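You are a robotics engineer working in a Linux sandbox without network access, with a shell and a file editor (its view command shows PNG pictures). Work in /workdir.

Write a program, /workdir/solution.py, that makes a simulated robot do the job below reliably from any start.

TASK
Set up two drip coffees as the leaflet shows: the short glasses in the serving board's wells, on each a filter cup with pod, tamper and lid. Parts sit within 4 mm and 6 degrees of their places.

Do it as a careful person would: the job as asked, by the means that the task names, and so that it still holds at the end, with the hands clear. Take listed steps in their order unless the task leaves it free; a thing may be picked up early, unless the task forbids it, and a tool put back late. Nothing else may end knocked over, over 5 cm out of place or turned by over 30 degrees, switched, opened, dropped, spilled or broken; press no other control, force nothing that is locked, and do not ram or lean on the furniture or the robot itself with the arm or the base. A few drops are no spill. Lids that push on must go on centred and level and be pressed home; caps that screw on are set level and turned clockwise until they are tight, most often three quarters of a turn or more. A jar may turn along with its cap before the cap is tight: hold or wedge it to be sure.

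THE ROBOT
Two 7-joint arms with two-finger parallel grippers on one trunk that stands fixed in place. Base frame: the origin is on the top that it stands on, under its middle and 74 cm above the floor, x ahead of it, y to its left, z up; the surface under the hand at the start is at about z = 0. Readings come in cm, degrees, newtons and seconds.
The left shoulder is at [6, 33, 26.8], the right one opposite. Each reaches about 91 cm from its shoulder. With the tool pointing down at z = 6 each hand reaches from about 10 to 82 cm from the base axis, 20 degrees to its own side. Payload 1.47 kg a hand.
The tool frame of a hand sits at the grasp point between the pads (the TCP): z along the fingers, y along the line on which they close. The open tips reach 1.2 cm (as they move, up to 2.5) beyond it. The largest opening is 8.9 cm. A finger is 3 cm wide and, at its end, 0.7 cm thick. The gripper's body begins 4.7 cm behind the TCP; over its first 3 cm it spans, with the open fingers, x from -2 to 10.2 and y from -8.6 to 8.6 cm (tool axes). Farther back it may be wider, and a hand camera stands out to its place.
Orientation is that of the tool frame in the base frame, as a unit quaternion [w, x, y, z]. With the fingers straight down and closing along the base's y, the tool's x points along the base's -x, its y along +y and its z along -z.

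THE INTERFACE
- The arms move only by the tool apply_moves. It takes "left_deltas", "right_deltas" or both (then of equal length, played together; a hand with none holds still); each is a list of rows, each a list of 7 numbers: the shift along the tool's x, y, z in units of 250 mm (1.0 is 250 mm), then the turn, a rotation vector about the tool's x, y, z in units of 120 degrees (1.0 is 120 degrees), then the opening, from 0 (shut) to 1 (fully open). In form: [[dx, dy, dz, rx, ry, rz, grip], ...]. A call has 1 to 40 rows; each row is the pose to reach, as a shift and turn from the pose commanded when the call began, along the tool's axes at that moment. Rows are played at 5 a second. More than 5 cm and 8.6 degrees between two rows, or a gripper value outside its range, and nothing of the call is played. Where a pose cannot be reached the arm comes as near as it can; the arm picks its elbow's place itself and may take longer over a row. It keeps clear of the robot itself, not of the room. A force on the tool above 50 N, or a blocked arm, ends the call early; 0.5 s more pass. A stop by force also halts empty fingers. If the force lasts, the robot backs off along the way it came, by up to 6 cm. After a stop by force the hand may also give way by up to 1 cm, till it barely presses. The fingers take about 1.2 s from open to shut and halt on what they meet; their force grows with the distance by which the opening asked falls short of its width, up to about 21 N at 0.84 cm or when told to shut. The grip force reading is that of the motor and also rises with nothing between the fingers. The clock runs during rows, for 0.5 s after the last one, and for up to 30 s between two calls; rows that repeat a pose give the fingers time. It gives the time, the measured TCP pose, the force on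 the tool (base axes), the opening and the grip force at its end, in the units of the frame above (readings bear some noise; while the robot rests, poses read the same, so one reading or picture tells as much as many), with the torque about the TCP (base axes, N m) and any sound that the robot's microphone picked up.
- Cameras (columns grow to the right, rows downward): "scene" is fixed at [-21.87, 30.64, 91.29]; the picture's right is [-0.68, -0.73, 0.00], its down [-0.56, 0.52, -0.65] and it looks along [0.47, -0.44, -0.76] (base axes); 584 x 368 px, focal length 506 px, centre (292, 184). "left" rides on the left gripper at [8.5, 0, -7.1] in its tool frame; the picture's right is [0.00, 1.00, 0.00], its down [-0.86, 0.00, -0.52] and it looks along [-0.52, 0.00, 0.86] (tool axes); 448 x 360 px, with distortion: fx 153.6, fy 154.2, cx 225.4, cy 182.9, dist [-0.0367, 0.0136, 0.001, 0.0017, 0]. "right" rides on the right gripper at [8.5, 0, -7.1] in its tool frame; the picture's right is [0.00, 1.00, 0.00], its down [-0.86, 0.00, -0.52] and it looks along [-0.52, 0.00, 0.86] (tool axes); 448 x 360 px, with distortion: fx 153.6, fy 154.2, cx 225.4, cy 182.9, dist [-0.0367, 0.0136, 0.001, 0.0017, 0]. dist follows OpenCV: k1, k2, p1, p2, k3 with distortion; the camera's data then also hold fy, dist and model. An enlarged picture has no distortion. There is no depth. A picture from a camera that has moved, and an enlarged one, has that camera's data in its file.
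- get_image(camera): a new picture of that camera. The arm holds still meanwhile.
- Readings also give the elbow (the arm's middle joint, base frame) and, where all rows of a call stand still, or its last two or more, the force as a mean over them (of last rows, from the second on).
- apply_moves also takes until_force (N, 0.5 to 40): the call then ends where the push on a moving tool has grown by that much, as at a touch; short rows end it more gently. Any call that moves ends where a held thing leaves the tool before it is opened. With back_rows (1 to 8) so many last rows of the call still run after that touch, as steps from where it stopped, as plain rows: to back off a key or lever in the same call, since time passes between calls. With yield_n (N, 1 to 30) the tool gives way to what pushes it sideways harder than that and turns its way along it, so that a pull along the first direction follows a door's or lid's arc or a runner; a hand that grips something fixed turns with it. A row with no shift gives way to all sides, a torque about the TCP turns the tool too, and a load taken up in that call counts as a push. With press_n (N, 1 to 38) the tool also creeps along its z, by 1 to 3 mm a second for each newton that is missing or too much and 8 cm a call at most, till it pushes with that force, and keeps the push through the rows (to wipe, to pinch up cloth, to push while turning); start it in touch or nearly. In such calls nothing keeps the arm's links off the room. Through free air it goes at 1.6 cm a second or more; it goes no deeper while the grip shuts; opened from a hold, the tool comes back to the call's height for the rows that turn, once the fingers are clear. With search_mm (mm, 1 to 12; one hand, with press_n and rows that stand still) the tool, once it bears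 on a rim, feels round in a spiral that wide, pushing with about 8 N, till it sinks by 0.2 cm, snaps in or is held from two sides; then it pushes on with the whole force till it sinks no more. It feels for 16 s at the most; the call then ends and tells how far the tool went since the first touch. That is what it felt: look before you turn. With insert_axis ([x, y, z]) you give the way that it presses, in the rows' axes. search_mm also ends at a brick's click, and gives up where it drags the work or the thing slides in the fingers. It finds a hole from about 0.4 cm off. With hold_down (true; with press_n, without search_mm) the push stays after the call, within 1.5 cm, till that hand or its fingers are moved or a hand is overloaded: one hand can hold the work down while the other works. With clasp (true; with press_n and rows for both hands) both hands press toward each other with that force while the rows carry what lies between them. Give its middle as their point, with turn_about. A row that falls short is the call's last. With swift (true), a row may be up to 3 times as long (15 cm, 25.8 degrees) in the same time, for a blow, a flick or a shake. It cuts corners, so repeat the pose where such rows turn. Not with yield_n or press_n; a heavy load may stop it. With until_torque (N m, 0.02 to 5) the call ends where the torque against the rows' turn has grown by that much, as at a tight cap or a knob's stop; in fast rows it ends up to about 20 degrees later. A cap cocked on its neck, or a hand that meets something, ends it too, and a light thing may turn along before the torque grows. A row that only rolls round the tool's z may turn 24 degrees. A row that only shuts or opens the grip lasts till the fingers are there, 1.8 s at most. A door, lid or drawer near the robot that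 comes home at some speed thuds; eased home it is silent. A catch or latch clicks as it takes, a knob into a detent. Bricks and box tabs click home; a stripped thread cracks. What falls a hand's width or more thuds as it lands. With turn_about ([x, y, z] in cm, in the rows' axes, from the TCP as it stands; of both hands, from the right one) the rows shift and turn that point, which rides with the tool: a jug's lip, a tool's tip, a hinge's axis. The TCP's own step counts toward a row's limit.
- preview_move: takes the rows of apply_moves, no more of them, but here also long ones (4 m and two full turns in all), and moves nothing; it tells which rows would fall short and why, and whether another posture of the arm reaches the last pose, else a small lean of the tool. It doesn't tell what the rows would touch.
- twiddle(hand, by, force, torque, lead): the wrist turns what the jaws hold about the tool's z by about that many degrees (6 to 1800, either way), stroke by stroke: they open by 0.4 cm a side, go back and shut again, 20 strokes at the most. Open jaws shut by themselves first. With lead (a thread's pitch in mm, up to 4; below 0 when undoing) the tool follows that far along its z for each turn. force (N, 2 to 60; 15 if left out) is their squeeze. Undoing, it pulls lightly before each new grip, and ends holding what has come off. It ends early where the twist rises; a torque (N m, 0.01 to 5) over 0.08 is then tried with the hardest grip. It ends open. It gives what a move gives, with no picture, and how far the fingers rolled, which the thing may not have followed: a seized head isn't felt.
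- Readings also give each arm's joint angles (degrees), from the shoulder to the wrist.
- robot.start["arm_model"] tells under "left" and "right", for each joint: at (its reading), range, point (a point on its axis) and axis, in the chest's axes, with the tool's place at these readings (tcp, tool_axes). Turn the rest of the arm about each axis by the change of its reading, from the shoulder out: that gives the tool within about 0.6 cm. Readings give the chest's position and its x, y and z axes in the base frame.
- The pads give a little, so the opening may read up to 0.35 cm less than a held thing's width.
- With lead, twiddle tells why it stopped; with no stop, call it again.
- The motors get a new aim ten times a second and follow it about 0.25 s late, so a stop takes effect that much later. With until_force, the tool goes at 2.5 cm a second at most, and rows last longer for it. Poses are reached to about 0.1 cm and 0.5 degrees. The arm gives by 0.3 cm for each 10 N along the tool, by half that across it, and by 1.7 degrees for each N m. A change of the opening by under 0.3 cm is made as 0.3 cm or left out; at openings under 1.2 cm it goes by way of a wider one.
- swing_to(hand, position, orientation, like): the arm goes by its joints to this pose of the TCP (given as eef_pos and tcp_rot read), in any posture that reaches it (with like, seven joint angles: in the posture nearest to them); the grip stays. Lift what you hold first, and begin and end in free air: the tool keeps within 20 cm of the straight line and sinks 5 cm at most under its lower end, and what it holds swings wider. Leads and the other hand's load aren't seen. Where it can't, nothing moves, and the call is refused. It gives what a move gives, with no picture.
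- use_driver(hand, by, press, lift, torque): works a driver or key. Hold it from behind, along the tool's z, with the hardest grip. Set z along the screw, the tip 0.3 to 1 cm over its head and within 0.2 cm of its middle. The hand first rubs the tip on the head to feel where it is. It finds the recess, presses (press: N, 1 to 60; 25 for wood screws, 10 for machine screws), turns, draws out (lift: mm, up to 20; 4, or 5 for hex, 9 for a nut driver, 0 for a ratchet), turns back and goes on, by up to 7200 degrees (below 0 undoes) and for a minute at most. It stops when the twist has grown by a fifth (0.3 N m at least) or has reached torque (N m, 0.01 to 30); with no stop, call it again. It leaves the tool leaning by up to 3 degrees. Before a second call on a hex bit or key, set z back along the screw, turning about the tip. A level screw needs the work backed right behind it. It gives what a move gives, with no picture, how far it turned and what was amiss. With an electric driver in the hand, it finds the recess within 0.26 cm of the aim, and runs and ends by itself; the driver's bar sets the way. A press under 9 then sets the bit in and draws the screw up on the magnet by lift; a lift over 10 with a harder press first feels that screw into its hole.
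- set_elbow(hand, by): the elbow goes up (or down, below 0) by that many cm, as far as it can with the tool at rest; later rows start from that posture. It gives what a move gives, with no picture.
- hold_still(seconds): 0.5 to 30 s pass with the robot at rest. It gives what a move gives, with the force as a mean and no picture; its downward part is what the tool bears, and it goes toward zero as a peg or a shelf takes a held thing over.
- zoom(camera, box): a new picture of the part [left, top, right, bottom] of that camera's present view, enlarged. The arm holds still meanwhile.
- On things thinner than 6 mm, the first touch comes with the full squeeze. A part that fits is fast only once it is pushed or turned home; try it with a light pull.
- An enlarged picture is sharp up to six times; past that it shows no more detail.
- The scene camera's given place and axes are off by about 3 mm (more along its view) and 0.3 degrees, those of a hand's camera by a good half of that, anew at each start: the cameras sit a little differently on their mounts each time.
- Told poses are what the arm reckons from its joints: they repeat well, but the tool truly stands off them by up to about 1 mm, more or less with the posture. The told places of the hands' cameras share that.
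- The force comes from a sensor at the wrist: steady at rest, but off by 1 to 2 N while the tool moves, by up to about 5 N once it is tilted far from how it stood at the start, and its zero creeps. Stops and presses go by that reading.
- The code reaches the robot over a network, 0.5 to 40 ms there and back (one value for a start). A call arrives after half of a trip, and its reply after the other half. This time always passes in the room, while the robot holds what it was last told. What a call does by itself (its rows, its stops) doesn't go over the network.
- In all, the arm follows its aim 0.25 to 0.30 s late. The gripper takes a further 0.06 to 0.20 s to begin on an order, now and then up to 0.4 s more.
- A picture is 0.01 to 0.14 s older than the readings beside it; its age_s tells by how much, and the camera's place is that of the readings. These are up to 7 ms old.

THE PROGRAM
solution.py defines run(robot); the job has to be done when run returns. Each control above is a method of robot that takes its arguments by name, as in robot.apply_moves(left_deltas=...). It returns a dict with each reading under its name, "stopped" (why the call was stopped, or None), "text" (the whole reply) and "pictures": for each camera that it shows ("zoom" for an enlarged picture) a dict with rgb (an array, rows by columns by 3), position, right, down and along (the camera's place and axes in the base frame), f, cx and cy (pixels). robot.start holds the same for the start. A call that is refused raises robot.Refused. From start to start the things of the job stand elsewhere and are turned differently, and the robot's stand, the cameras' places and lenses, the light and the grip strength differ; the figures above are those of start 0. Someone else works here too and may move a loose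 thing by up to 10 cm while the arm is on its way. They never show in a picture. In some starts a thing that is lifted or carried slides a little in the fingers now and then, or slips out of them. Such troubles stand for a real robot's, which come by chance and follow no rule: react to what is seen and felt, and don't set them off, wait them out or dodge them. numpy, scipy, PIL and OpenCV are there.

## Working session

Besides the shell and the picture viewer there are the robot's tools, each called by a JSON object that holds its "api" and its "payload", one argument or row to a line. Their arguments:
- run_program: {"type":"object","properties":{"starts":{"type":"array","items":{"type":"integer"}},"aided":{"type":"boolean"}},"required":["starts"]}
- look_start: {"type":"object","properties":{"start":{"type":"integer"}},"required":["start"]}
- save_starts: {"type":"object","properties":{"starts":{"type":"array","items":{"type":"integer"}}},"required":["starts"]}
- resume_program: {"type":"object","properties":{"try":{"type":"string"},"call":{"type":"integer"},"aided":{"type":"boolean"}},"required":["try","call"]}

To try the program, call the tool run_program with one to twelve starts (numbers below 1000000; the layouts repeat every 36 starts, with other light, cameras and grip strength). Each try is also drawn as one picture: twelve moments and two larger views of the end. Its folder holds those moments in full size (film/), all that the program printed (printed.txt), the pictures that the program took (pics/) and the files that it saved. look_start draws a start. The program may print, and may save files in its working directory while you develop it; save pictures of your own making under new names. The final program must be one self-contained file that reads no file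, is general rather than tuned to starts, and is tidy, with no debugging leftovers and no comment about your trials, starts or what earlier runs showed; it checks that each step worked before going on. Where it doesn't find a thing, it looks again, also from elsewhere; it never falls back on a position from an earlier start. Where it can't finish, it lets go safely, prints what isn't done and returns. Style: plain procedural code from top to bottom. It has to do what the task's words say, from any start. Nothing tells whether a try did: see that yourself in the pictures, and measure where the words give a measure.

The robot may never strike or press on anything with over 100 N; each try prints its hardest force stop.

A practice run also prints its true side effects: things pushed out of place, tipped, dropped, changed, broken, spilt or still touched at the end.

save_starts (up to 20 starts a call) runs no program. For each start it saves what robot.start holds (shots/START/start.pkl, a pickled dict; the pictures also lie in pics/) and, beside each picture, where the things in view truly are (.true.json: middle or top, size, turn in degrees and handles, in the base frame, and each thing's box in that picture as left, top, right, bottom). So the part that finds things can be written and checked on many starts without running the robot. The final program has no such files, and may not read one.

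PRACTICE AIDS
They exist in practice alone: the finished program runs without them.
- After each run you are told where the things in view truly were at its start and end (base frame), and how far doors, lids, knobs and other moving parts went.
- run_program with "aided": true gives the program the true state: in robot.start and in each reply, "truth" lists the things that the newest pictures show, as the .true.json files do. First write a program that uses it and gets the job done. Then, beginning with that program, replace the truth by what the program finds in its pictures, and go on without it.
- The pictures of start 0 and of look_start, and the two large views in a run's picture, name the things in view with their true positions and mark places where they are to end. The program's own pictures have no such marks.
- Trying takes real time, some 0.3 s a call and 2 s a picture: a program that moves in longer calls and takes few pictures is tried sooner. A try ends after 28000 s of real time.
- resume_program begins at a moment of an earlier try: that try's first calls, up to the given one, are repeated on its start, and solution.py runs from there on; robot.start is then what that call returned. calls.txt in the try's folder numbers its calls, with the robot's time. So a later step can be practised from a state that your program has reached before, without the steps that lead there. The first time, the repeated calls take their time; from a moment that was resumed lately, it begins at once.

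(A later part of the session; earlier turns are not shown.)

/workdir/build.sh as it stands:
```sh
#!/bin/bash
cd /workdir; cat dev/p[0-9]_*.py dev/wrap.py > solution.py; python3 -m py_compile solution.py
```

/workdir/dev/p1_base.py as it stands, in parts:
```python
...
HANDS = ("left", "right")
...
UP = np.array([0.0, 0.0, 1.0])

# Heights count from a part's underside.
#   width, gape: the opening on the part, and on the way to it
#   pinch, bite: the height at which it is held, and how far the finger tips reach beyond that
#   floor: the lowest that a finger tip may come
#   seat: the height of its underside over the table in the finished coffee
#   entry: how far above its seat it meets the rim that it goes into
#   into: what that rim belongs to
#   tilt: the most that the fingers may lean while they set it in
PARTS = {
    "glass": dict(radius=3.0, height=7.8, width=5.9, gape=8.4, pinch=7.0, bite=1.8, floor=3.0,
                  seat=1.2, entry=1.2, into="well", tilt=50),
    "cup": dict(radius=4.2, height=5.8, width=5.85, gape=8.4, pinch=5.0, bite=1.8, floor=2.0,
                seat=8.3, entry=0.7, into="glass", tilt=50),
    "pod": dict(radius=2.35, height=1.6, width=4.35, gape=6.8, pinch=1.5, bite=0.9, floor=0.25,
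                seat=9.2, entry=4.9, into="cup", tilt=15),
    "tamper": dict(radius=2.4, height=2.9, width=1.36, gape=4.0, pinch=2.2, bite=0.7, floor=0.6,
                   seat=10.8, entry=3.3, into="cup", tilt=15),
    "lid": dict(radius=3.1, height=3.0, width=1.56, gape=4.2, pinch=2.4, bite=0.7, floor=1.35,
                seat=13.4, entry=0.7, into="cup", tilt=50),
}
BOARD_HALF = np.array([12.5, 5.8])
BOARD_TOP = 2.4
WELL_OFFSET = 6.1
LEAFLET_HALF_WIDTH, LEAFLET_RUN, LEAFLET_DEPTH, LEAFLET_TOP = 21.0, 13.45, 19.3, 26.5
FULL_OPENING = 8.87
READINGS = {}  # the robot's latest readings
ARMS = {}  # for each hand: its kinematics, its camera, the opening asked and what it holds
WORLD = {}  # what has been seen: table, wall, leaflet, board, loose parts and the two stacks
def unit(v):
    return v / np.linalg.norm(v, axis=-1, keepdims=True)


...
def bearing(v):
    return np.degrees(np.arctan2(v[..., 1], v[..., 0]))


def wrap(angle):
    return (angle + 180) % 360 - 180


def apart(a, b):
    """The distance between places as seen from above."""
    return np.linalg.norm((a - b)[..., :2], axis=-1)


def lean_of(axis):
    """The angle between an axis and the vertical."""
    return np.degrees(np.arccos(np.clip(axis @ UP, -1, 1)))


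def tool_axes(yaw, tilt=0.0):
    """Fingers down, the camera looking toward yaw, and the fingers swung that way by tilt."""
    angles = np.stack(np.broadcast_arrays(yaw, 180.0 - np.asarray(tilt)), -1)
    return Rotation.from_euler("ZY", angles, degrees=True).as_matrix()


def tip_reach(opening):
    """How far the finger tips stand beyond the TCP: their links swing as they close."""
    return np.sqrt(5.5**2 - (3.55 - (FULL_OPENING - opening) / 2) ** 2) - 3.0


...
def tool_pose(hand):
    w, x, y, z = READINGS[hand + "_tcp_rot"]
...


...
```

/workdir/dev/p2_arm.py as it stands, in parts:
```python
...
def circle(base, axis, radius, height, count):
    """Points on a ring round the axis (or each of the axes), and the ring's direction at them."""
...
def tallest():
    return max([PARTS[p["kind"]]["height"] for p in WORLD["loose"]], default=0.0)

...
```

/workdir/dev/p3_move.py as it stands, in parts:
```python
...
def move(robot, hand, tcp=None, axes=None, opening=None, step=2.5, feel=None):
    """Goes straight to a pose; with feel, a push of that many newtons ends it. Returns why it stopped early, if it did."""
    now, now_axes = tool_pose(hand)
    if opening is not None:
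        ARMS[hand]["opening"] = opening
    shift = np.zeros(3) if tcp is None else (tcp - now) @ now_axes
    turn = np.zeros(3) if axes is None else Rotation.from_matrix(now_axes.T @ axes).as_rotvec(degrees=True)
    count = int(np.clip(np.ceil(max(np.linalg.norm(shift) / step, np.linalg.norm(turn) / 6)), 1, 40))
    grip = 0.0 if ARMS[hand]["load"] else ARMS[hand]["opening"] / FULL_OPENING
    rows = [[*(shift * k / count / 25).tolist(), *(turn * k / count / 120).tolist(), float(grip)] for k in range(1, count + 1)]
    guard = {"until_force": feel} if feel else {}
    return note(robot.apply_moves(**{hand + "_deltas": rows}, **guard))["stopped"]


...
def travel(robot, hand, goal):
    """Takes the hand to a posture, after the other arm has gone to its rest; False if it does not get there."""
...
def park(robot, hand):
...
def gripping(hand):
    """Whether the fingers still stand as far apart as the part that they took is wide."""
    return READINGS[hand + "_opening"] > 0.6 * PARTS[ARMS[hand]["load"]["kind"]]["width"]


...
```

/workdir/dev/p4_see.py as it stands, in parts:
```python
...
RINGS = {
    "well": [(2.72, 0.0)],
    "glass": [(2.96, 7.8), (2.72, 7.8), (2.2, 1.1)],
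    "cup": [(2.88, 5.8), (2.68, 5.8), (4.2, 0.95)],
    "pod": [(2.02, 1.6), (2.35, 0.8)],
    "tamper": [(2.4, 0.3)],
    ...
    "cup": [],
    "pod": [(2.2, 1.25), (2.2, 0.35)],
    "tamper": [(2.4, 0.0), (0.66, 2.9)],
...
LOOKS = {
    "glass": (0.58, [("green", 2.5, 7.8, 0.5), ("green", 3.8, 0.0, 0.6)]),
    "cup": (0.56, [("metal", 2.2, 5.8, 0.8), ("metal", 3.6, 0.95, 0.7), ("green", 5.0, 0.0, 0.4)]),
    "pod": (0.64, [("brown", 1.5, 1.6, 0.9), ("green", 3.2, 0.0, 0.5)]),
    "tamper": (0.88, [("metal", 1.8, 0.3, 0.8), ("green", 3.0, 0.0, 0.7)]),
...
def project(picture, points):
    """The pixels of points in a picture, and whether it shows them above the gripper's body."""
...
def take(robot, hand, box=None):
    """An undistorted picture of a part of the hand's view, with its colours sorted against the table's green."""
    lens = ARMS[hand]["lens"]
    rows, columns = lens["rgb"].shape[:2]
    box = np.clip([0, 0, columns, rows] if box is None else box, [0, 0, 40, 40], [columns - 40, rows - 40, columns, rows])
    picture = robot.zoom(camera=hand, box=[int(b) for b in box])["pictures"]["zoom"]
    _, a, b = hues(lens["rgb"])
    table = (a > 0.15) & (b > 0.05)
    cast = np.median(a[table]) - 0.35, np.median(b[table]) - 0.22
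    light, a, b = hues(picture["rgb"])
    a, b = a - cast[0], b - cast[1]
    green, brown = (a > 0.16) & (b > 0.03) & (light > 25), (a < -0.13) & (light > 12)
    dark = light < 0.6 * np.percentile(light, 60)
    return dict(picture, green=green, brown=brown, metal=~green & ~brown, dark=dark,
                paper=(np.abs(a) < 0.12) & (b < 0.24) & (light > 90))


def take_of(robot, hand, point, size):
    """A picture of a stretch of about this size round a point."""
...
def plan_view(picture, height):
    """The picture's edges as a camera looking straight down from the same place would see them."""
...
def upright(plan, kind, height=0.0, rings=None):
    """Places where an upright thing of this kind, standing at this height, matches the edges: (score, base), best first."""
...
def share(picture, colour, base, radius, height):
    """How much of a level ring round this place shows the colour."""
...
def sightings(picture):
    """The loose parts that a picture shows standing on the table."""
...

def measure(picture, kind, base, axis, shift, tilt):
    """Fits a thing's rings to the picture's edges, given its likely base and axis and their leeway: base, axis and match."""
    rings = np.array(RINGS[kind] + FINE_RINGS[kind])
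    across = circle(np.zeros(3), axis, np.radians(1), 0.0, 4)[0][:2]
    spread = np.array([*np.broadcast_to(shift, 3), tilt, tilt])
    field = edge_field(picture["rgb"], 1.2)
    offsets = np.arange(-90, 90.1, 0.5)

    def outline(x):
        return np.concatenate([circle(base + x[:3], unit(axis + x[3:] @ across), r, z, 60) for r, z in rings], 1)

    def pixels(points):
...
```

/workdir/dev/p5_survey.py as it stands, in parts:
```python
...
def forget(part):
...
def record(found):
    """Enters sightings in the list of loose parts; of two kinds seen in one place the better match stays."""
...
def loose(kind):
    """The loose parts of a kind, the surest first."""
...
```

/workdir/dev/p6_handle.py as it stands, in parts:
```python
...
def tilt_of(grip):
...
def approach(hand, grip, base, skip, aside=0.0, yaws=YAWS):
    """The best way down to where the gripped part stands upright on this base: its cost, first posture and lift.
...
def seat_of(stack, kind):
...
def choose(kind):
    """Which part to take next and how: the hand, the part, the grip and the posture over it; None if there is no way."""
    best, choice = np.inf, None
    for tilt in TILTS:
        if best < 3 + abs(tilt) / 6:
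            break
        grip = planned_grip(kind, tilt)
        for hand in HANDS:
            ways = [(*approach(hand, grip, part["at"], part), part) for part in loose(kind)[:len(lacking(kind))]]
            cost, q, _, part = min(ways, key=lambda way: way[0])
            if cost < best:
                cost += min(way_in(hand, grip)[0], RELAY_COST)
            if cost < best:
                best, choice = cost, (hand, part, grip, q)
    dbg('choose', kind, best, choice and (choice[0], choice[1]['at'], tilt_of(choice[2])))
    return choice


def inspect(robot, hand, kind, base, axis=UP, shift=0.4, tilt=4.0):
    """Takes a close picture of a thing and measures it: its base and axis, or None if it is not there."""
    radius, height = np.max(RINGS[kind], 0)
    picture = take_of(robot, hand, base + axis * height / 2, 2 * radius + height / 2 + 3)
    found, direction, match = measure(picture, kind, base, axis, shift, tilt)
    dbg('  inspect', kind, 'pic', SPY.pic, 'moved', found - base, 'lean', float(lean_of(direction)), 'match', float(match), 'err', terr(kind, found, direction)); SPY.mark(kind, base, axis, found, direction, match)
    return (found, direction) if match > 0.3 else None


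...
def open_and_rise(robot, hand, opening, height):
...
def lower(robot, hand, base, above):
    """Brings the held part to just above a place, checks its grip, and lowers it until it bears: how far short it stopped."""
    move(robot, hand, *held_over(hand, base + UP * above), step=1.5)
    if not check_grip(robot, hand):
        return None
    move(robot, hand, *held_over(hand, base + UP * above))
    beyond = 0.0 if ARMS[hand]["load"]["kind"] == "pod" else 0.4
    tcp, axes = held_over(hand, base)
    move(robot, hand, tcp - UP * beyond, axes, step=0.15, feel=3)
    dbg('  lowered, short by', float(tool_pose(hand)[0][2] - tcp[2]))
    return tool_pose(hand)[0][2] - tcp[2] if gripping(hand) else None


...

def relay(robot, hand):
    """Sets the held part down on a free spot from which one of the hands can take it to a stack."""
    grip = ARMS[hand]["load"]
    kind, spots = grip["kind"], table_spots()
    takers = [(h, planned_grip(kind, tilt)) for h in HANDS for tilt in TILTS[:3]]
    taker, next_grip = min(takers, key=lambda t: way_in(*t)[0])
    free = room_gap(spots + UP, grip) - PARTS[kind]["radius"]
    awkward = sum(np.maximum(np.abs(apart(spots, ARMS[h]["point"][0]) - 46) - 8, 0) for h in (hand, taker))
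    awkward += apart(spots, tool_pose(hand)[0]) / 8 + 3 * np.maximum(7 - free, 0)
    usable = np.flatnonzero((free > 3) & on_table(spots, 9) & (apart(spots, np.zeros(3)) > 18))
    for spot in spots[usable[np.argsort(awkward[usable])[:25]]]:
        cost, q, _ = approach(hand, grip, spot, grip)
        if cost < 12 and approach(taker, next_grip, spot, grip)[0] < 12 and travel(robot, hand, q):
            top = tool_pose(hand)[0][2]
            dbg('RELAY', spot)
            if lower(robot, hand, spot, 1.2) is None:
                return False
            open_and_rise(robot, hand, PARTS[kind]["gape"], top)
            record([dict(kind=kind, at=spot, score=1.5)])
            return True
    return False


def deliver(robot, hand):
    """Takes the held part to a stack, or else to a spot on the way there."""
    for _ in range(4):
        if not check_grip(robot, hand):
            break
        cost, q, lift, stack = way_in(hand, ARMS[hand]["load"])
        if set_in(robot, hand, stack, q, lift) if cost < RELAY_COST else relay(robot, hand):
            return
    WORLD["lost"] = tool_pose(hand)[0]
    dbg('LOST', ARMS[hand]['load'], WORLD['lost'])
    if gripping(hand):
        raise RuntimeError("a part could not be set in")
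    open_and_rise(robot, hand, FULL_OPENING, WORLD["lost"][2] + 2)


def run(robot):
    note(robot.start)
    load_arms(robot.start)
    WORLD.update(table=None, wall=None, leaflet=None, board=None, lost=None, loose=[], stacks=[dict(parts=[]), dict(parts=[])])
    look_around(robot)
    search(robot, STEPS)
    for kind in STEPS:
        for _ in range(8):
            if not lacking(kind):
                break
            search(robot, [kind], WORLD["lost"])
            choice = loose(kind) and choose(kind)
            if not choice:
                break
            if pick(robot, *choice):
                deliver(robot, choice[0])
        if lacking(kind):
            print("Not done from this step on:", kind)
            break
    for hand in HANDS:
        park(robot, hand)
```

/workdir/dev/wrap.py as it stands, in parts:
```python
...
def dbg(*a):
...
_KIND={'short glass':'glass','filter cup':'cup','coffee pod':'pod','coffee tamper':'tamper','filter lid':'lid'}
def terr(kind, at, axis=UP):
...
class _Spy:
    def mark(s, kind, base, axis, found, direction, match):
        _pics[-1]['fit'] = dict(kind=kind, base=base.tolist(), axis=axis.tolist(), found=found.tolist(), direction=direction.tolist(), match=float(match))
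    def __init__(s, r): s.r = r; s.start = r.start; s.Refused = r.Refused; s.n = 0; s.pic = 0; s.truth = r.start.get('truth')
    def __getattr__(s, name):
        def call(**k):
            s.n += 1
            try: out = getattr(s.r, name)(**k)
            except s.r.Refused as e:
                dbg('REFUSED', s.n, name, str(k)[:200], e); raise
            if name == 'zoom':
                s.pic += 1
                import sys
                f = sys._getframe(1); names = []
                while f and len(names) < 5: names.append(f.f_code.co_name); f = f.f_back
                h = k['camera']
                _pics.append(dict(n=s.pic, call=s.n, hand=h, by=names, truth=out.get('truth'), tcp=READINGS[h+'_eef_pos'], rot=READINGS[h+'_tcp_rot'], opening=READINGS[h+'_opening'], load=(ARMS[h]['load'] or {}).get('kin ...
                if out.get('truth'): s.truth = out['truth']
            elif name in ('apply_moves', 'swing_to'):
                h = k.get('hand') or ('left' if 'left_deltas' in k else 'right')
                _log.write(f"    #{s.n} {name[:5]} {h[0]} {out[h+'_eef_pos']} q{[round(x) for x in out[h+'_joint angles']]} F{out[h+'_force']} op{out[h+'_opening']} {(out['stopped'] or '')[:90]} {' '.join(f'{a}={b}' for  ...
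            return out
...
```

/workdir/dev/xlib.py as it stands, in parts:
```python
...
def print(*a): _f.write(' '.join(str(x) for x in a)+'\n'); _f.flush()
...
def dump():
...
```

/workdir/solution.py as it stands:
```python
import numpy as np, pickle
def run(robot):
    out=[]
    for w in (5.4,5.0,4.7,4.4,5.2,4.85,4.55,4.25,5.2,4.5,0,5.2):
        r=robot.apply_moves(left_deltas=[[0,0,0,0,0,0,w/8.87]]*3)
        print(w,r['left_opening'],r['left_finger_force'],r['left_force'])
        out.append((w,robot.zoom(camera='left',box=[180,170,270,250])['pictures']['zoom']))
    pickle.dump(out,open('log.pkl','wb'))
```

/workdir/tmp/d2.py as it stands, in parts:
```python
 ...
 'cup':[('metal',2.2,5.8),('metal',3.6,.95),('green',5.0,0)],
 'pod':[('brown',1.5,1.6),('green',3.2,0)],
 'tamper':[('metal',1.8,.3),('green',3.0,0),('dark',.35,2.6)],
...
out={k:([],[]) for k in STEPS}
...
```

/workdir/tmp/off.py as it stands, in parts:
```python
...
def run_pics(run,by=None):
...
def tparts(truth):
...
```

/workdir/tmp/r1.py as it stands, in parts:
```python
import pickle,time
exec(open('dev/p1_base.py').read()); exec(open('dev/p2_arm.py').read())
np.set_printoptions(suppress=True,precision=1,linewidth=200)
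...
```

View /workdir/tmp/m.png

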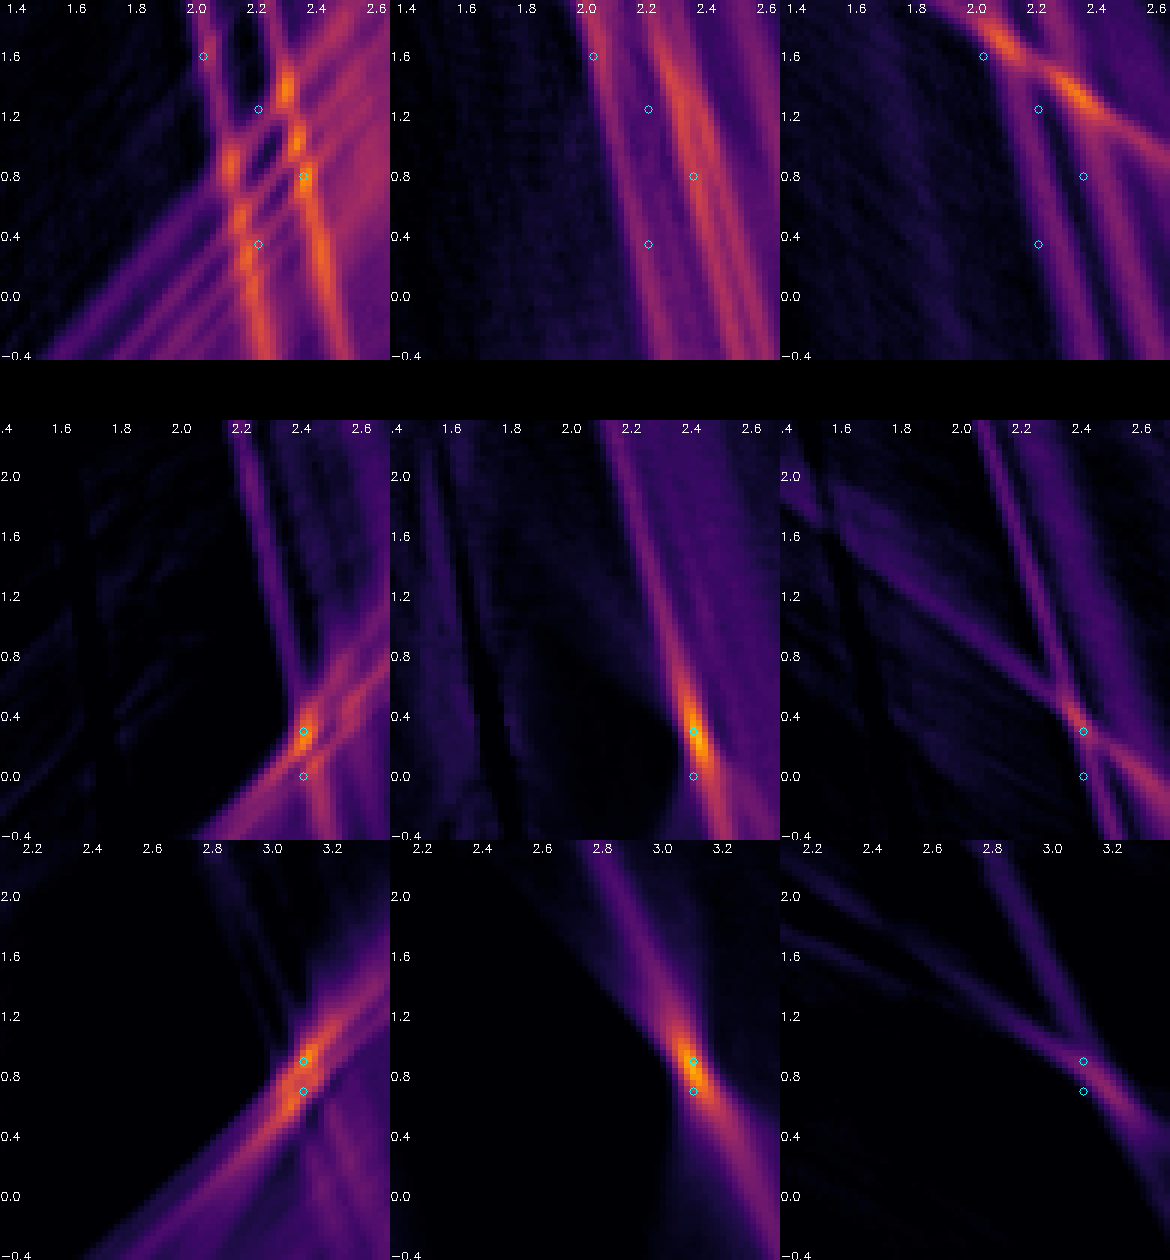

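```bash
cd /workdir && python3 - <<'EOF'
import re
def sub(path,*pairs):
    s=open(path).read()
    for a,b in pairs:
        assert s.count(a)==1,(path,a,s.count(a))
        s=s.replace(a,b)
    open(path,'w').write(s)
open('tmp/ed.py','w').write('''def sub(path,*pairs):
    s=open(path).read()
    for a,b in pairs:
        assert s.count(a)==1,(path,a,s.count(a))
        s=s.replace(a,b)
    open(path,'w').write(s)
def between(path,a,b,new):
    s=open(path).read(); i=s.index(a); j=s.index(b,i) if b else len(s)
    open(path,'w').write(s[:i]+new+s[j:])
''')
exec(open('tmp/ed.py').read())
between('dev/p1_base.py','# Heights count','BOARD_HALF','''# Heights count from a part's underside.
#   gape, squeeze, width: the opening on the way to the part, the one asked to hold it, and the one then read
#   pinch, bite: the height at which it is held, and how far the finger tips reach beyond that
#   floor: the lowest that a finger tip may come
#   seat: the height of its underside over the table in the finished coffee
#   entry, into: how far above its seat it meets the rim that it goes into, and whose rim that is
#   tilt: the most that the fingers may lean while they set it in
PARTS = {
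    "glass": dict(radius=3.0, height=7.8, gape=8.4, squeeze=0.0, width=5.9, pinch=7.0, bite=1.8, floor=3.0,
                  seat=1.2, entry=1.2, into="well", tilt=50),
    "cup": dict(radius=4.2, height=5.8, gape=8.4, squeeze=0.0, width=5.85, pinch=5.0, bite=1.8, floor=2.0,
                seat=8.4, entry=0.6, into="glass", tilt=50),
    "pod": dict(radius=2.35, height=1.6, gape=6.8, squeeze=4.1, width=4.45, pinch=1.4, bite=0.9, floor=0.25,
                seat=9.2, entry=5.0, into="cup", tilt=15),
    "tamper": dict(radius=2.4, height=2.9, gape=4.0, squeeze=0.0, width=1.36, pinch=2.2, bite=0.7, floor=0.6,
                   seat=10.8, entry=3.4, into="cup", tilt=15),
    "lid": dict(radius=3.1, height=3.0, gape=4.2, squeeze=0.0, width=1.56, pinch=2.4, bite=0.7, floor=1.35,
                seat=13.55, entry=0.65, into="cup", tilt=50),
}
SOFT_POD_WIDTH = 4.62
''')
sub('dev/p1_base.py',("WELL_OFFSET = 6.1","WELL_OFFSET = 6.2"))
sub('dev/p3_move.py',('''    grip = 0.0 if ARMS[hand]["load"] else ARMS[hand]["opening"] / FULL_OPENING
''','''    load = ARMS[hand]["load"]
    grip = (PARTS[load["kind"]]["squeeze"] if load else ARMS[hand]["opening"]) / FULL_OPENING
'''),('''    """Whether the fingers still stand as far apart as the part that they took is wide."""
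    return READINGS[hand + "_opening"] > 0.6 * PARTS[ARMS[hand]["load"]["kind"]]["width"]
''','''    """Whether the fingers press on something about as wide as the part that they are to hold."""
    width = PARTS[ARMS[hand]["load"]["kind"]]["width"]
    return abs(READINGS[hand + "_opening"] - width) < 0.6 and READINGS[hand + "_finger_force"] > 1.5
'''))
sub('dev/p4_see.py',('"pod": [(2.02, 1.6), (2.35, 0.8)]','"pod": [(2.3, 1.3), (2.35, 0.8)]'),
 ('"pod": [(2.2, 1.25), (2.2, 0.35)]','"pod": [(2.05, 1.6), (2.3, 0.3)]'),
 ('def measure(picture, kind, base, axis, shift, tilt):','def measure(picture, kind, base, axis, shift, tilt, squash=np.eye(3)):'),
 ('''        return np.concatenate([circle(base + x[:3], unit(axis + x[3:] @ across), r, z, 60) for r, z in rings], 1)
''','''        points, along = np.concatenate([circle(0.0, unit(axis + x[3:] @ across), r, z, 60) for r, z in rings], 1) @ squash
        return np.array([base + x[:3] + points, along])
'''))
between('dev/p6_handle.py','def inspect(','def relay(','''def inspect(robot, hand, kind, base, axis=UP, shift=0.4, tilt=4.0, squash=np.eye(3)):
    """Takes a close picture of a thing and measures it: its base and axis, or None if it is not there."""
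    radius, height = np.max(RINGS[kind], 0)
    picture = take_of(robot, hand, base + axis * height / 2, 2 * radius + height / 2 + 2 + 3 * shift)
    found, direction, match = measure(picture, kind, base, axis, shift, tilt, squash)
    SPY.mark(kind, base, axis, found, direction, match)
    return (found, direction) if match > 0.3 else None


def check_grip(robot, hand):
    """Measures how the part sits in the fingers now; False if it is gone."""
    if not gripping(hand):
        return False
    grip, (tcp, axes) = ARMS[hand]["load"], tool_pose(hand)
    kind, base, axis = grip["kind"], tcp + axes @ grip["base"], axes @ grip["axis"]
    narrowed = max(1 - READINGS[hand + "_opening"] / SOFT_POD_WIDTH, 0) if kind == "pod" else 0
    squash = np.eye(3) - narrowed * np.outer(axes[:, 1], axes[:, 1])
    seen = inspect(robot, hand, kind, base, axis, 0.35, 5.0, squash) or inspect(robot, hand, kind, base, axis, 0.9, 14.0, squash)
    if not seen:
        return False
    grip["base"] = (seen[0] - tcp) @ axes
    if PARTS[kind]["height"] * np.linalg.norm(seen[1] - axis) > 0.3:
        grip["axis"] = unit(seen[1] @ axes * [1, 0, 1])
    dbg('   grip', grip['base'], 'tilt', float(tilt_of(grip)))
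    return True


def rise(robot, hand, height):
    return move(robot, hand, tool_pose(hand)[0] * [1, 1, 0] + UP * height, step=1.5)


def let_go(robot, hand, opening, height):
    ARMS[hand]["load"] = None
    move(robot, hand, opening=opening)
    rise(robot, hand, height)


def grasp(robot, hand, grip, base, axes, top):
    """From just above a part: goes down round it, closes and goes up to the height top; False if it has no hold."""
    if not move(robot, hand, base - axes @ grip["base"], axes, step=0.4, feel=5):
        ARMS[hand]["load"] = dict(grip)
        move(robot, hand)
        if gripping(hand):
            rise(robot, hand, top)
            return True
    let_go(robot, hand, ARMS[hand]["opening"], top)
    return False


def pick(robot, hand, part, grip, q):
    """Goes to a loose part, makes sure that it is there and at rest, and lifts it."""
    kind = part["kind"]
    if ARMS[hand]["opening"] != PARTS[kind]["gape"]:
        move(robot, hand, opening=PARTS[kind]["gape"])
    if not travel(robot, hand, q):
        ARMS[hand]["shunned"].append(q)
        return False
    forget(part)
    WORLD["lost"] = part["at"]
    record(sightings(take_of(robot, hand, part["at"] + UP * PARTS[kind]["height"] / 2, 19)))
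    part = next((p for p in loose(kind) if apart(p["at"], part["at"]) < 1.5), None)
    tcp, axes = tool_pose(hand)
    if not part or np.isinf(approach(hand, grip, part["at"], part, yaws=bearing(axes[:, 1])[None] - 90)[0]):
        return False
    tips = tip_reach(PARTS[kind]["gape"]) * axes[2, 2] - 1.5 * abs(axes[2, 0])
    move(robot, hand, (part["at"] - axes @ grip["base"]) * [1, 1, 0] + UP * (tallest() + 1 - tips), step=1.5)
    forget(part)
    seen = inspect(robot, hand, kind, part["at"], tilt=2.0)
    if not seen or apart(seen[0], part["at"]) > 0.8:
        rise(robot, hand, tcp[2])
        return False
    if not grasp(robot, hand, grip, seen[0] * [1, 1, 0], axes, tcp[2]):
        ARMS[hand]["shunned"].append(q)
    return bool(ARMS[hand]["load"])


def held_over(hand, base):
    """The tool pose that sets the held part upright on this base."""
    grip, axes = ARMS[hand]["load"], tool_pose(hand)[1]
    axes = tool_axes(bearing(axes[:, 1]) - 90, tilt_of(grip))
    return base - axes @ grip["base"], axes


def lower(robot, hand, base, above, beyond=0.4):
    """Brings the held part to just above a place, checks its grip, and lowers it until it bears.

    Returns how far short of the place it stopped, or None if it is no longer held.
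    """
    move(robot, hand, *held_over(hand, base + UP * above), step=1.5)
    if not check_grip(robot, hand):
        return None
    move(robot, hand, *held_over(hand, base + UP * above))
    tcp, axes = held_over(hand, base)
    move(robot, hand, tcp - UP * beyond, axes, step=0.15, feel=3)
    dbg('   lowered, short by', float(tool_pose(hand)[0][2] - tcp[2]), 'off', (tool_pose(hand)[0] - tcp)[:2])
    return tool_pose(hand)[0][2] - tcp[2] if gripping(hand) else None


def set_in(robot, hand, stack, q, lift):
    """Sets the held part in its stack, checks by eye that it sits right, and takes it again if it does not."""
    kind = ARMS[hand]["load"]["kind"]
    part, seat = PARTS[kind], seat_of(stack, kind)
    under = seat * [1, 1, 0] + UP * (BOARD_TOP if kind == "glass" else PARTS[part["into"]]["seat"])
    seen = travel(robot, hand, q) and gripping(hand) and inspect(robot, hand, part["into"], under, tilt=1.0)
    if not seen:
        ARMS[hand]["shunned"].append(q)
        return False
    view, seat = tool_pose(hand), seat + seen[0] - under
    aim = seat - np.clip(stack["offset"], -0.08, 0.08)
    move(robot, hand, *held_over(hand, aim + UP * lift))
    top = tool_pose(hand)[0][2]
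    for tries_left in (2, 1, 0):
        if kind == "pod":  # the fingers do not fit into the cup beside it, so it is let go just inside the rim
            short = lower(robot, hand, aim + UP * (part["entry"] - 0.3), 1.2, beyond=0.0)
        else:
            short = lower(robot, hand, aim, part["entry"] + 0.7)
        if short is None or short > 0.45:
            rise(robot, hand, top)
            return False
        grip, axes = ARMS[hand]["load"], tool_pose(hand)[1]
        let_go(robot, hand, part["width"] + (0.7 if kind == "tamper" else 1.8), top)
        move(robot, hand, *view)
        seen = inspect(robot, hand, kind, seat) or inspect(robot, hand, kind, seat + UP * 0.5, shift=0.8, tilt=12.0)
        if not seen:
            return False
        offset = (seen[0] - seat) * [1, 1, 0] + stack["offset"]
        dbg('PLACED', kind, 'rel', seen[0] - seat, 'abs', offset[:2], 'lean', float(lean_of(seen[1])))
        if (np.linalg.norm(offset) < 0.28 and lean_of(seen[1]) < 4) or kind == "pod" or not tries_left:
            break
        aim = aim - np.clip(0.7 * offset, -0.15, 0.15)
        move(robot, hand, (seen[0] - axes @ grip["base"]) * [1, 1, 0] + UP * top, axes)
        if not grasp(robot, hand, grip, seen[0], axes, top):
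            break
    stack["parts"].append(kind)
    if kind in ("glass", "cup"):
        stack["offset"] = offset
    return True


''')
sub('dev/p6_handle.py',('open_and_rise(robot, hand, PARTS[kind]["gape"], top)','let_go(robot, hand, PARTS[kind]["gape"], top)'),
 ('open_and_rise(robot, hand, FULL_OPENING,','let_go(robot, hand, FULL_OPENING,'),
 ('stacks=[dict(parts=[]), dict(parts=[])])','stacks=[dict(parts=[], offset=np.zeros(3)) for _ in range(2)])'),
 ('''        if not check_grip(robot, hand):
            break
        cost, q''','''        if not ARMS[hand]["load"] or not check_grip(robot, hand):
            break
        cost, q'''),
 ('''    if gripping(hand):
        raise''','''    SPY.dump(robot, hand)
    if ARMS[hand]["load"] and gripping(hand):
        raise'''),
 ("dbg('choose', kind, best, choice and (choice[0], choice[1]['at'], tilt_of(choice[2])))","dbg('choose', kind, best, *((choice[0], choice[1]['at'], int(round(tilt_of(choice[2]))), choice[3].round()) if choice else ()))"),
 ('''    for hand in HANDS:
        park(robot, hand)''','''    for hand in HANDS:
        park(robot, hand)
    SPY.judge(robot)'''))
sub('dev/wrap.py',("""    def mark(s, kind, base, axis, found, direction, match):
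""","""    def dump(s, robot, hand):
        if not s.truth: return
        robot.hold_still(seconds=1.5)
        for cam in ('scene', hand):
            t = robot.get_image(camera=cam).get('truth') or []
            dbg('   TRUTH', cam, [(_KIND[x['name']], x['centre'], x['tilt']) for x in t if x['name'] in _KIND and (x['tilt'] > 2 or np.linalg.norm(np.array(x['centre'][:2]) - WORLD['lost'][:2]) < 14)])
    def judge(s, robot):
        if not s.truth: return
        T = {}
        for cam in ('scene', 'left', 'right'):
            for x in robot.get_image(camera=cam).get('truth') or []: T[x['name'], tuple(x['centre'])] = x
        dbg('END', [(_KIND.get(x['name'], x['name'][-5:]), x['centre'], x['tilt']) for x in T.values() if x['tilt'] > 1])
    def mark(s, kind, base, axis, found, direction, match):
        import sys
        dbg('  see', kind, sys._getframe(2).f_code.co_name, 'pic', s.pic, 'moved', found - base, 'lean', float(lean_of(direction)), 'match', float(match), 'err', terr(kind, found, direction))
"""),("op{out[h+'_opening']}","op{out[h+'_opening']} {out[h+'_finger_force']}N"))
EOF
./build.sh; cat > tmp/c3.py <<'EOF'
exec(open('/workdir/tmp/cal.py').read())
for s in sum((samples(r) for r in sys.argv[2:]),[]):
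    if s['kind'] not in sys.argv[1].split(','): continue
    f=s['fit']; sq=np.eye(3)
    if s['kind']=='pod' and s['x']['held']: sq=np.eye(3)-(1-s['x']['opening']/4.62)*np.outer(s['R'][:,1],s['R'][:,1])
    b,ax,m=measure(s['pic'],s['kind'],s['want']+[.1,-.1,.1],UP,.35,5,sq)
    print(s['kind'],s['x']['n'],s['x']['held'],'err(tool)',((b-s['want'])@s['R']).round(2),'lean %.1f'%lean_of(ax),s['tilt'],'m %.2f'%m)
EOF
python3 tmp/c3.py pod runs/010_start0; sed -i "s/'pod':\[('brown'/'pod':[('brown'/" tmp/d2.py; python3 tmp/d2.py | grep -A3 ^pod
```

```text
pod 68 False err(tool) [ 0.15 -0.07 -0.25] lean 0.8 0 m 0.65
pod 69 True err(tool) [-0.02 -0.01  0.02] lean 0.5 0 m 0.65
pod 71 True err(tool) [ 0.09  0.01 -0.03] lean 2.9 3 m 0.61
pod 72 True err(tool) [ 0.02 -0.03 -0.03] lean 2.7 3 m 0.56
pod 73 False err(tool) [ 0.04 -0.08 -0.25] lean 1.3 0 m 0.87
pod 75 False err(tool) [ 0.19 -0.06 -0.22] lean 0.5 0 m 0.64
pod 76 True err(tool) [ 0.02 -0.06  0.02] lean 0.3 0 m 0.68
pod 78 True err(tool) [ 0.03 -0.03 -0.04] lean 2.8 3 m 0.61
pod 79 True err(tool) [ 0.24 -0.02  0.1 ] lean 7.5 14 m 0.49
pod 80 False err(tool) [-0.01  0.01 -0.01] lean 3.1 0 m 0.74Traceback (most recent call last):
  File "/workdir/tmp/d2.py", line 15, in <module>
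    p['metal']=~p['green']&~p['brown']; p['dark']=p['light']<0.55*np.median(p['light'][p['green']]) if p['green'].any() else p['green']
                                                  ~^^^^^^^^^
KeyError: 'light'
```

```bash
cd /workdir && cat > tmp/d5.py <<'EOF'
exec(open('/workdir/tmp/off.py').read())
sc={k:[] for k in STEPS}
for run in sys.argv[1:]:
    for x,p in run_pics(run,['survey','pick']):
        if 'inspect' in x['by'] or not x['truth']: continue
        T=[(k,a) for k,a,t in tparts(x['truth']) if a[2]<0.2 and t['tilt']<3]
        F=sightings(p)
        for k,a in T:
            hit=[f for f in F if f['kind']==k and apart(f['at'],a)<0.9]
            if hit: sc[k].append(hit[0]['score'])
            elif project(p,circle(a,UP,PARTS[k]['radius'],RINGS[k][0][1],24)[0])[2].mean()>.95 and lean_of(unit(p['position']-a))<42:
                c=[(s,b) for s,b in upright(plan_view(p,0),k) if apart(b,a)<.9]
                print('miss',x['file'][5:],k,a[:2],'view %.0f'%lean_of(unit(p['position']-a)),[(round(s/LOOKS[k][0],2),[round(share(p,cc,b,r,z),2) for cc,r,z,_ in LOOKS[k][1]]) for s,b in c])
        for f in F:
            d=min([(apart(f['at'],a),k) for k,a,t in tparts(x['truth'])],default=(99,''))
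            if not any(f['kind']==k and apart(f['at'],a)<0.9 for k,a in T): print('false',x['file'][5:],f['kind'],f['at'][:2].round(1),round(f['score'],2),'near',d[1],round(d[0],1))
for k in STEPS: print(k,len(sc[k]),np.percentile(sc[k],[0,10,50,100]).round(2))
EOF
python3 tmp/d5.py runs/009_* runs/010_start0 | sed 's/np.float64//g'
```

```text
false 009_start16/pics/034_zoom.png tamper [ 73.6 -19. ] 0.86 near glass 0.4
false 009_start16/pics/036_zoom.png tamper [ 73.5 -18.9] 0.73 near glass 0.3
false 009_start16/pics/041_zoom.png glass [25.6 -9.3] 0.79 near pod 1.8
miss 009_start2/pics/033_zoom.png lid [17.  -0.7] view 25 [(1.05, [(1.0), (0.12), (1.0)])]
false 010_start0/pics/030_zoom.png glass [ 38.9 -29.4] 0.77 near pod 0.1
false 010_start0/pics/059_zoom.png glass [19.6 -9.2] 0.73 near pod 0.3
miss 010_start0/pics/140_zoom.png cup [ 30.9 -41.7] view 35 []
false 010_start0/pics/140_zoom.png cup [ 31.9 -41.5] 0.93 near cup 1.1
glass 21 [0.76 0.82 0.99 1.09]
cup 19 [0.75 0.85 1.11 1.23]
pod 20 [0.75 0.93 1.16 1.24]
tamper 30 [0.71 0.88 1.   1.04]
lid 20 [0.72 0.76 1.04 1.1 ]
```

```bash
cd /workdir && python3 - <<'EOF'
exec(open('tmp/ed.py').read())
sub('dev/p4_see.py',("dark = light < 0.6 * np.percentile(light, 60)","dark = light < 0.42 * np.percentile(light, 99.5)"),
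("metal=~green & ~brown, dark=dark,","metal=~green & ~brown, clear=~brown, dark=dark,"),
('[("green", 2.5, 7.8, 0.5), ("green", 3.8','[("green", 2.5, 7.8, 0.5), ("clear", 1.3, 1.1, 0.8), ("green", 3.8'),
('"pod": (0.64,','"pod": (0.72,'))
EOF
python3 tmp/d5.py runs/009_* runs/010_start0 | sed 's/np.float64//g'; ./build.sh
```

```text
false 009_start16/pics/034_zoom.png tamper [ 73.6 -19. ] 0.86 near glass 0.4
false 009_start16/pics/036_zoom.png tamper [ 73.5 -18.9] 0.73 near glass 0.3
miss 010_start0/pics/140_zoom.png cup [ 30.9 -41.7] view 35 []
false 010_start0/pics/140_zoom.png cup [ 31.9 -41.5] 0.93 near cup 1.1
glass 21 [0.76 0.82 0.99 1.09]
cup 19 [0.75 0.85 1.11 1.23]
pod 19 [0.82 0.87 1.04 1.1 ]
tamper 30 [0.71 0.88 1.   1.04]
lid 21 [0.72 0.76 1.05 1.1 ]
```

{"api": "run_program", "payload": {
  "starts": [16,8,2,19,28,1],
  "aided": true
}}

```text
start 16: the program ran to its end; ended at 341 s after 277 calls; force stops 0; side effects: none; picture: runs/012_start16/film.png
truly, at the start (base frame, cm): serving board middle [54.6, -3.2, 1.2], turned -5.0 degrees; short glass middle [57.3, 8.9, 3.9], turned 119.0 degrees; filter cup middle [46.0, -22.3, 2.9], turned 68.0 degrees; coffee pod middle [23.8, -9.3, 0.8], turned 122.0 degrees; coffee tamper middle [37.1, 6.2, 1.5], turned -83.0 degrees; filter lid middle [30.4, 18.6, 1.5], turned 87.0 degrees; short glass middle [73.4, -18.6, 3.9], turned -6.0 degrees; filter cup middle [85.2, -24.0, 2.9], turned 70.0 degrees; coffee pod middle [61.1, -17.3, 0.8], turned 120.0 degrees; coffee tamper middle [82.2, -0.1, 1.5], turned 176.0 degrees; filter lid middle [73.2, 10.2, 1.5], turned 58.0 degrees; coffee leaflet middle [59.8, 28.6, 13.3], turned 3.0 degrees
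truly, at the end (base frame, cm): serving board middle [54.6, -3.2, 1.2], turned -5.0 degrees; short glass middle [48.4, -2.8, 5.1], turned 104.0 degrees; filter cup middle [60.7, -3.9, 11.3], turned 82.0 degrees; filter lid middle [48.4, -2.8, 15.1], turned -63.0 degrees; short glass middle [60.7, -3.8, 5.1], turned 9.0 degrees; filter cup middle [48.4, -2.8, 11.3], turned 100.0 degrees; filter lid middle [60.9, -3.9, 15.1], turned 43.0 degrees; coffee leaflet middle [59.8, 28.6, 13.3], turned 3.0 degrees

start 8: the program ran to its end; ended at 83 s after 65 calls; force stops 0; side effects: cf glass is still touched; picture: runs/012_start8/film.png
truly, at the start (base frame, cm): serving board middle [57.3, 17.4, 1.2], turned -163.0 degrees; short glass middle [79.6, 11.4, 3.9], turned -134.0 degrees; filter cup middle [71.6, 47.9, 2.9], turned 130.0 degrees; coffee pod middle [86.9, 30.2, 0.8], turned -130.0 degrees; coffee tamper middle [77.8, 28.8, 1.5], turned 50.0 degrees; filter lid middle [56.3, 31.6, 1.5], turned -36.0 degrees; short glass middle [37.1, 14.3, 3.9], turned -97.0 degrees; filter cup middle [24.8, 10.6, 2.9], turned -116.0 degrees; coffee pod middle [38.6, 26.2, 0.8], turned 21.0 degrees; coffee tamper middle [59.8, 3.6, 1.5], turned -123.0 degrees; filter lid middle [41.3, -0.6, 1.5], turned 84.0 degrees; coffee leaflet middle [62.2, -15.1, 13.3], turned -175.0 degrees
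truly, at the end (base frame, cm): serving board middle [57.3, 17.4, 1.2], turned -163.0 degrees; short glass middle [79.5, 11.3, 13.0], turned -134.0 degrees; filter cup middle [71.6, 47.9, 2.9], turned 130.0 degrees; coffee pod middle [86.9, 30.2, 0.8], turned -130.0 degrees; coffee tamper middle [77.8, 28.8, 1.5], turned 50.0 degrees; filter lid middle [56.3, 31.6, 1.5], turned -36.0 degrees; short glass middle [51.6, 15.6, 5.1], turned -111.0 degrees; filter cup middle [24.8, 10.6, 2.9], turned -116.0 degrees; coffee pod middle [38.6, 26.2, 0.8], turned 21.0 degrees; coffee tamper middle [59.8, 3.6, 1.5], turned -123.0 degrees; filter lid middle [41.3, -0.6, 1.5], turned 84.0 degrees; coffee leaflet middle [62.2, -15.1, 13.3], turned -175.0 degrees
Traceback (most recent call last):
  File "solution.py", line 1117, in run
    try: _run(SPY)
         ~~~~^^^^^
  File "solution.py", line 1050, in run
    deliver(robot, choice[0])
    ~~~~~~~^^^^^^^^^^^^^^^^^^
  File "solution.py", line 1031, in deliver
    raise RuntimeError("a part could not be set in")
RuntimeError: a part could not be set in

start 2: the program ran to its end; ended at 370 s after 320 calls; force stops 0; side effects: none; picture: runs/012_start2/film.png
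truly, at the start (base frame, cm): serving board middle [20.7, -26.8, 1.2], turned -102.0 degrees; short glass middle [36.6, -20.1, 3.9], turned 24.0 degrees; filter cup middle [21.4, 14.0, 2.9], turned -71.0 degrees; coffee pod middle [35.5, -1.6, 0.8], turned -51.0 degrees; coffee tamper middle [35.2, 12.7, 1.5], turned 27.0 degrees; filter lid middle [17.0, -0.7, 1.5], turned 174.0 degrees; short glass middle [43.6, -54.6, 3.9], turned 68.0 degrees; filter cup middle [30.1, -58.7, 2.9], turned -7.0 degrees; coffee pod middle [37.4, -42.9, 0.8], turned 82.0 degrees; coffee tamper middle [12.6, -46.4, 1.5], turned 109.0 degrees; filter lid middle [44.2, -32.9, 1.5], turned 83.0 degrees; coffee leaflet middle [62.0, -26.7, 13.3], turned -95.0 degrees
truly, at the end (base frame, cm): serving board middle [20.7, -26.8, 1.2], turned -102.0 degrees; short glass middle [22.1, -20.8, 5.1], turned -6.0 degrees; filter cup middle [19.5, -32.9, 11.3], turned -26.0 degrees; filter lid middle [22.1, -20.7, 15.1], turned 159.0 degrees; short glass middle [19.5, -32.8, 5.1], turned -142.0 degrees; filter cup middle [22.0, -20.7, 11.3], turned 38.0 degrees; filter lid middle [19.5, -32.9, 15.1], turned -142.0 degrees

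start 19: the program ran to its end; ended at 271 s after 209 calls; force stops 0; side effects: none; picture: runs/012_start19/film.png
truly, at the start (base frame, cm): serving board middle [45.2, 19.8, 1.2], turned -75.0 degrees; short glass middle [82.3, 5.5, 3.9], turned -84.0 degrees; filter cup middle [68.6, 33.9, 2.9], turned 89.0 degrees; coffee pod middle [61.2, 5.4, 0.8], turned -120.0 degrees; coffee tamper middle [86.1, -7.8, 1.5], turned 141.0 degrees; filter lid middle [63.1, -4.8, 1.5], turned 18.0 degrees; short glass middle [31.6, 5.7, 3.9], turned 70.0 degrees; filter cup middle [17.1, 8.8, 2.9], turned -115.0 degrees; coffee pod middle [25.7, -4.1, 0.8], turned -180.0 degrees; coffee tamper middle [35.6, -5.5, 1.5], turned -111.0 degrees; filter lid middle [51.1, -8.8, 1.5], turned -167.0 degrees; coffee leaflet middle [70.6, -27.3, 13.3], turned -173.0 degrees
truly, at the end (base frame, cm): serving board middle [45.2, 19.8, 1.2], turned -75.0 degrees; short glass middle [46.9, 13.7, 5.1], turned 19.0 degrees; filter cup middle [46.9, 13.7, 11.3], turned 55.0 degrees; coffee pod middle [43.7, 25.9, 10.0], turned -105.0 degrees; coffee tamper middle [39.9, -3.7, 1.5], turned 171.0 degrees; filter lid middle [63.1, -4.8, 1.5], turned 18.0 degrees; short glass middle [43.6, 25.8, 5.1], turned 100.0 degrees; filter cup middle [43.6, 25.9, 11.3], turned -68.0 degrees; coffee tamper middle [47.0, 13.8, 12.3], turned -110.0 degrees; filter lid middle [51.1, -8.8, 1.5], turned -167.0 degrees; coffee leaflet middle [70.6, -27.3, 13.3], turned -173.0 degrees
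Not done from this step on: tamper

start 28: the program ran to its end; ended at 282 s after 213 calls; force stops 0; side effects: none; picture: runs/012_start28/film.png
truly, at the start (base frame, cm): serving board middle [28.6, -13.9, 1.2], turned -81.0 degrees; short glass middle [13.7, -5.9, 3.9], turned 130.0 degrees; filter cup middle [36.3, 18.1, 2.9], turned -8.0 degrees; coffee pod middle [32.7, 8.2, 0.8], turned 6.0 degrees; coffee tamper middle [21.9, 3.6, 1.5], turned -107.0 degrees; filter lid middle [41.1, -3.9, 1.5], turned -134.0 degrees; short glass middle [21.4, -36.0, 3.9], turned -94.0 degrees; filter cup middle [6.3, -44.9, 2.9], turned -5.0 degrees; coffee pod middle [46.7, -30.8, 0.8], turned 61.0 degrees; coffee tamper middle [16.9, -21.4, 1.5], turned -12.0 degrees; filter lid middle [43.2, -20.7, 1.5], turned -11.0 degrees; coffee leaflet middle [62.5, -9.6, 13.3], turned -82.0 degrees
truly, at the end (base frame, cm): serving board middle [28.6, -13.9, 1.2], turned -81.0 degrees; short glass middle [29.5, -20.1, 5.2], turned 82.0 degrees; filter cup middle [29.5, -20.1, 11.4], turned -38.0 degrees; coffee pod middle [27.6, -7.9, 10.1], turned -11.0 degrees; coffee tamper middle [29.5, -20.1, 12.3], turned -137.0 degrees; filter lid middle [41.1, -3.9, 1.5], turned -134.0 degrees; short glass middle [27.5, -7.7, 5.2], turned 173.0 degrees; filter cup middle [27.5, -7.7, 11.4], turned 115.0 degrees; coffee tamper middle [16.9, -21.4, 1.5], turned -12.0 degrees; filter lid middle [43.2, -20.7, 1.5], turned -11.0 degrees
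Not done from this step on: tamper

start 1: the program ran to its end; ended at 318 s after 274 calls; force stops 0; side effects: none; picture: runs/012_start1/film.png
truly, at the start (base frame, cm): serving board middle [43.4, -18.2, 1.2], turned -32.0 degrees; short glass middle [41.4, -31.1, 3.9], turned 51.0 degrees; filter cup middle [8.2, -7.7, 2.9], turned 146.0 degrees; coffee pod middle [24.1, -27.5, 0.8], turned -84.0 degrees; coffee tamper middle [26.3, -8.1, 1.5], turned -65.0 degrees; filter lid middle [35.5, 4.0, 1.5], turned 81.0 degrees; short glass middle [44.8, -45.2, 3.9], turned -28.0 degrees; filter cup middle [67.4, -38.3, 2.9], turned -126.0 degrees; coffee pod middle [59.0, -32.4, 0.8], turned -68.0 degrees; coffee tamper middle [62.6, -15.9, 1.5], turned 17.0 degrees; filter lid middle [43.2, -2.9, 1.5], turned -135.0 degrees; coffee leaflet middle [67.3, 7.5, 13.3], turned -36.0 degrees
truly, at the end (base frame, cm): serving board middle [43.4, -18.2, 1.2], turned -32.0 degrees; short glass middle [38.3, -14.9, 5.1], turned 81.0 degrees; filter cup middle [38.2, -15.0, 11.3], turned 162.0 degrees; filter lid middle [38.3, -15.1, 15.1], turned 65.0 degrees; short glass middle [48.6, -21.6, 5.1], turned 2.0 degrees; filter cup middle [48.7, -21.6, 11.3], turned -111.0 degrees; filter lid middle [48.6, -21.6, 15.1], turned -165.0 degrees
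```

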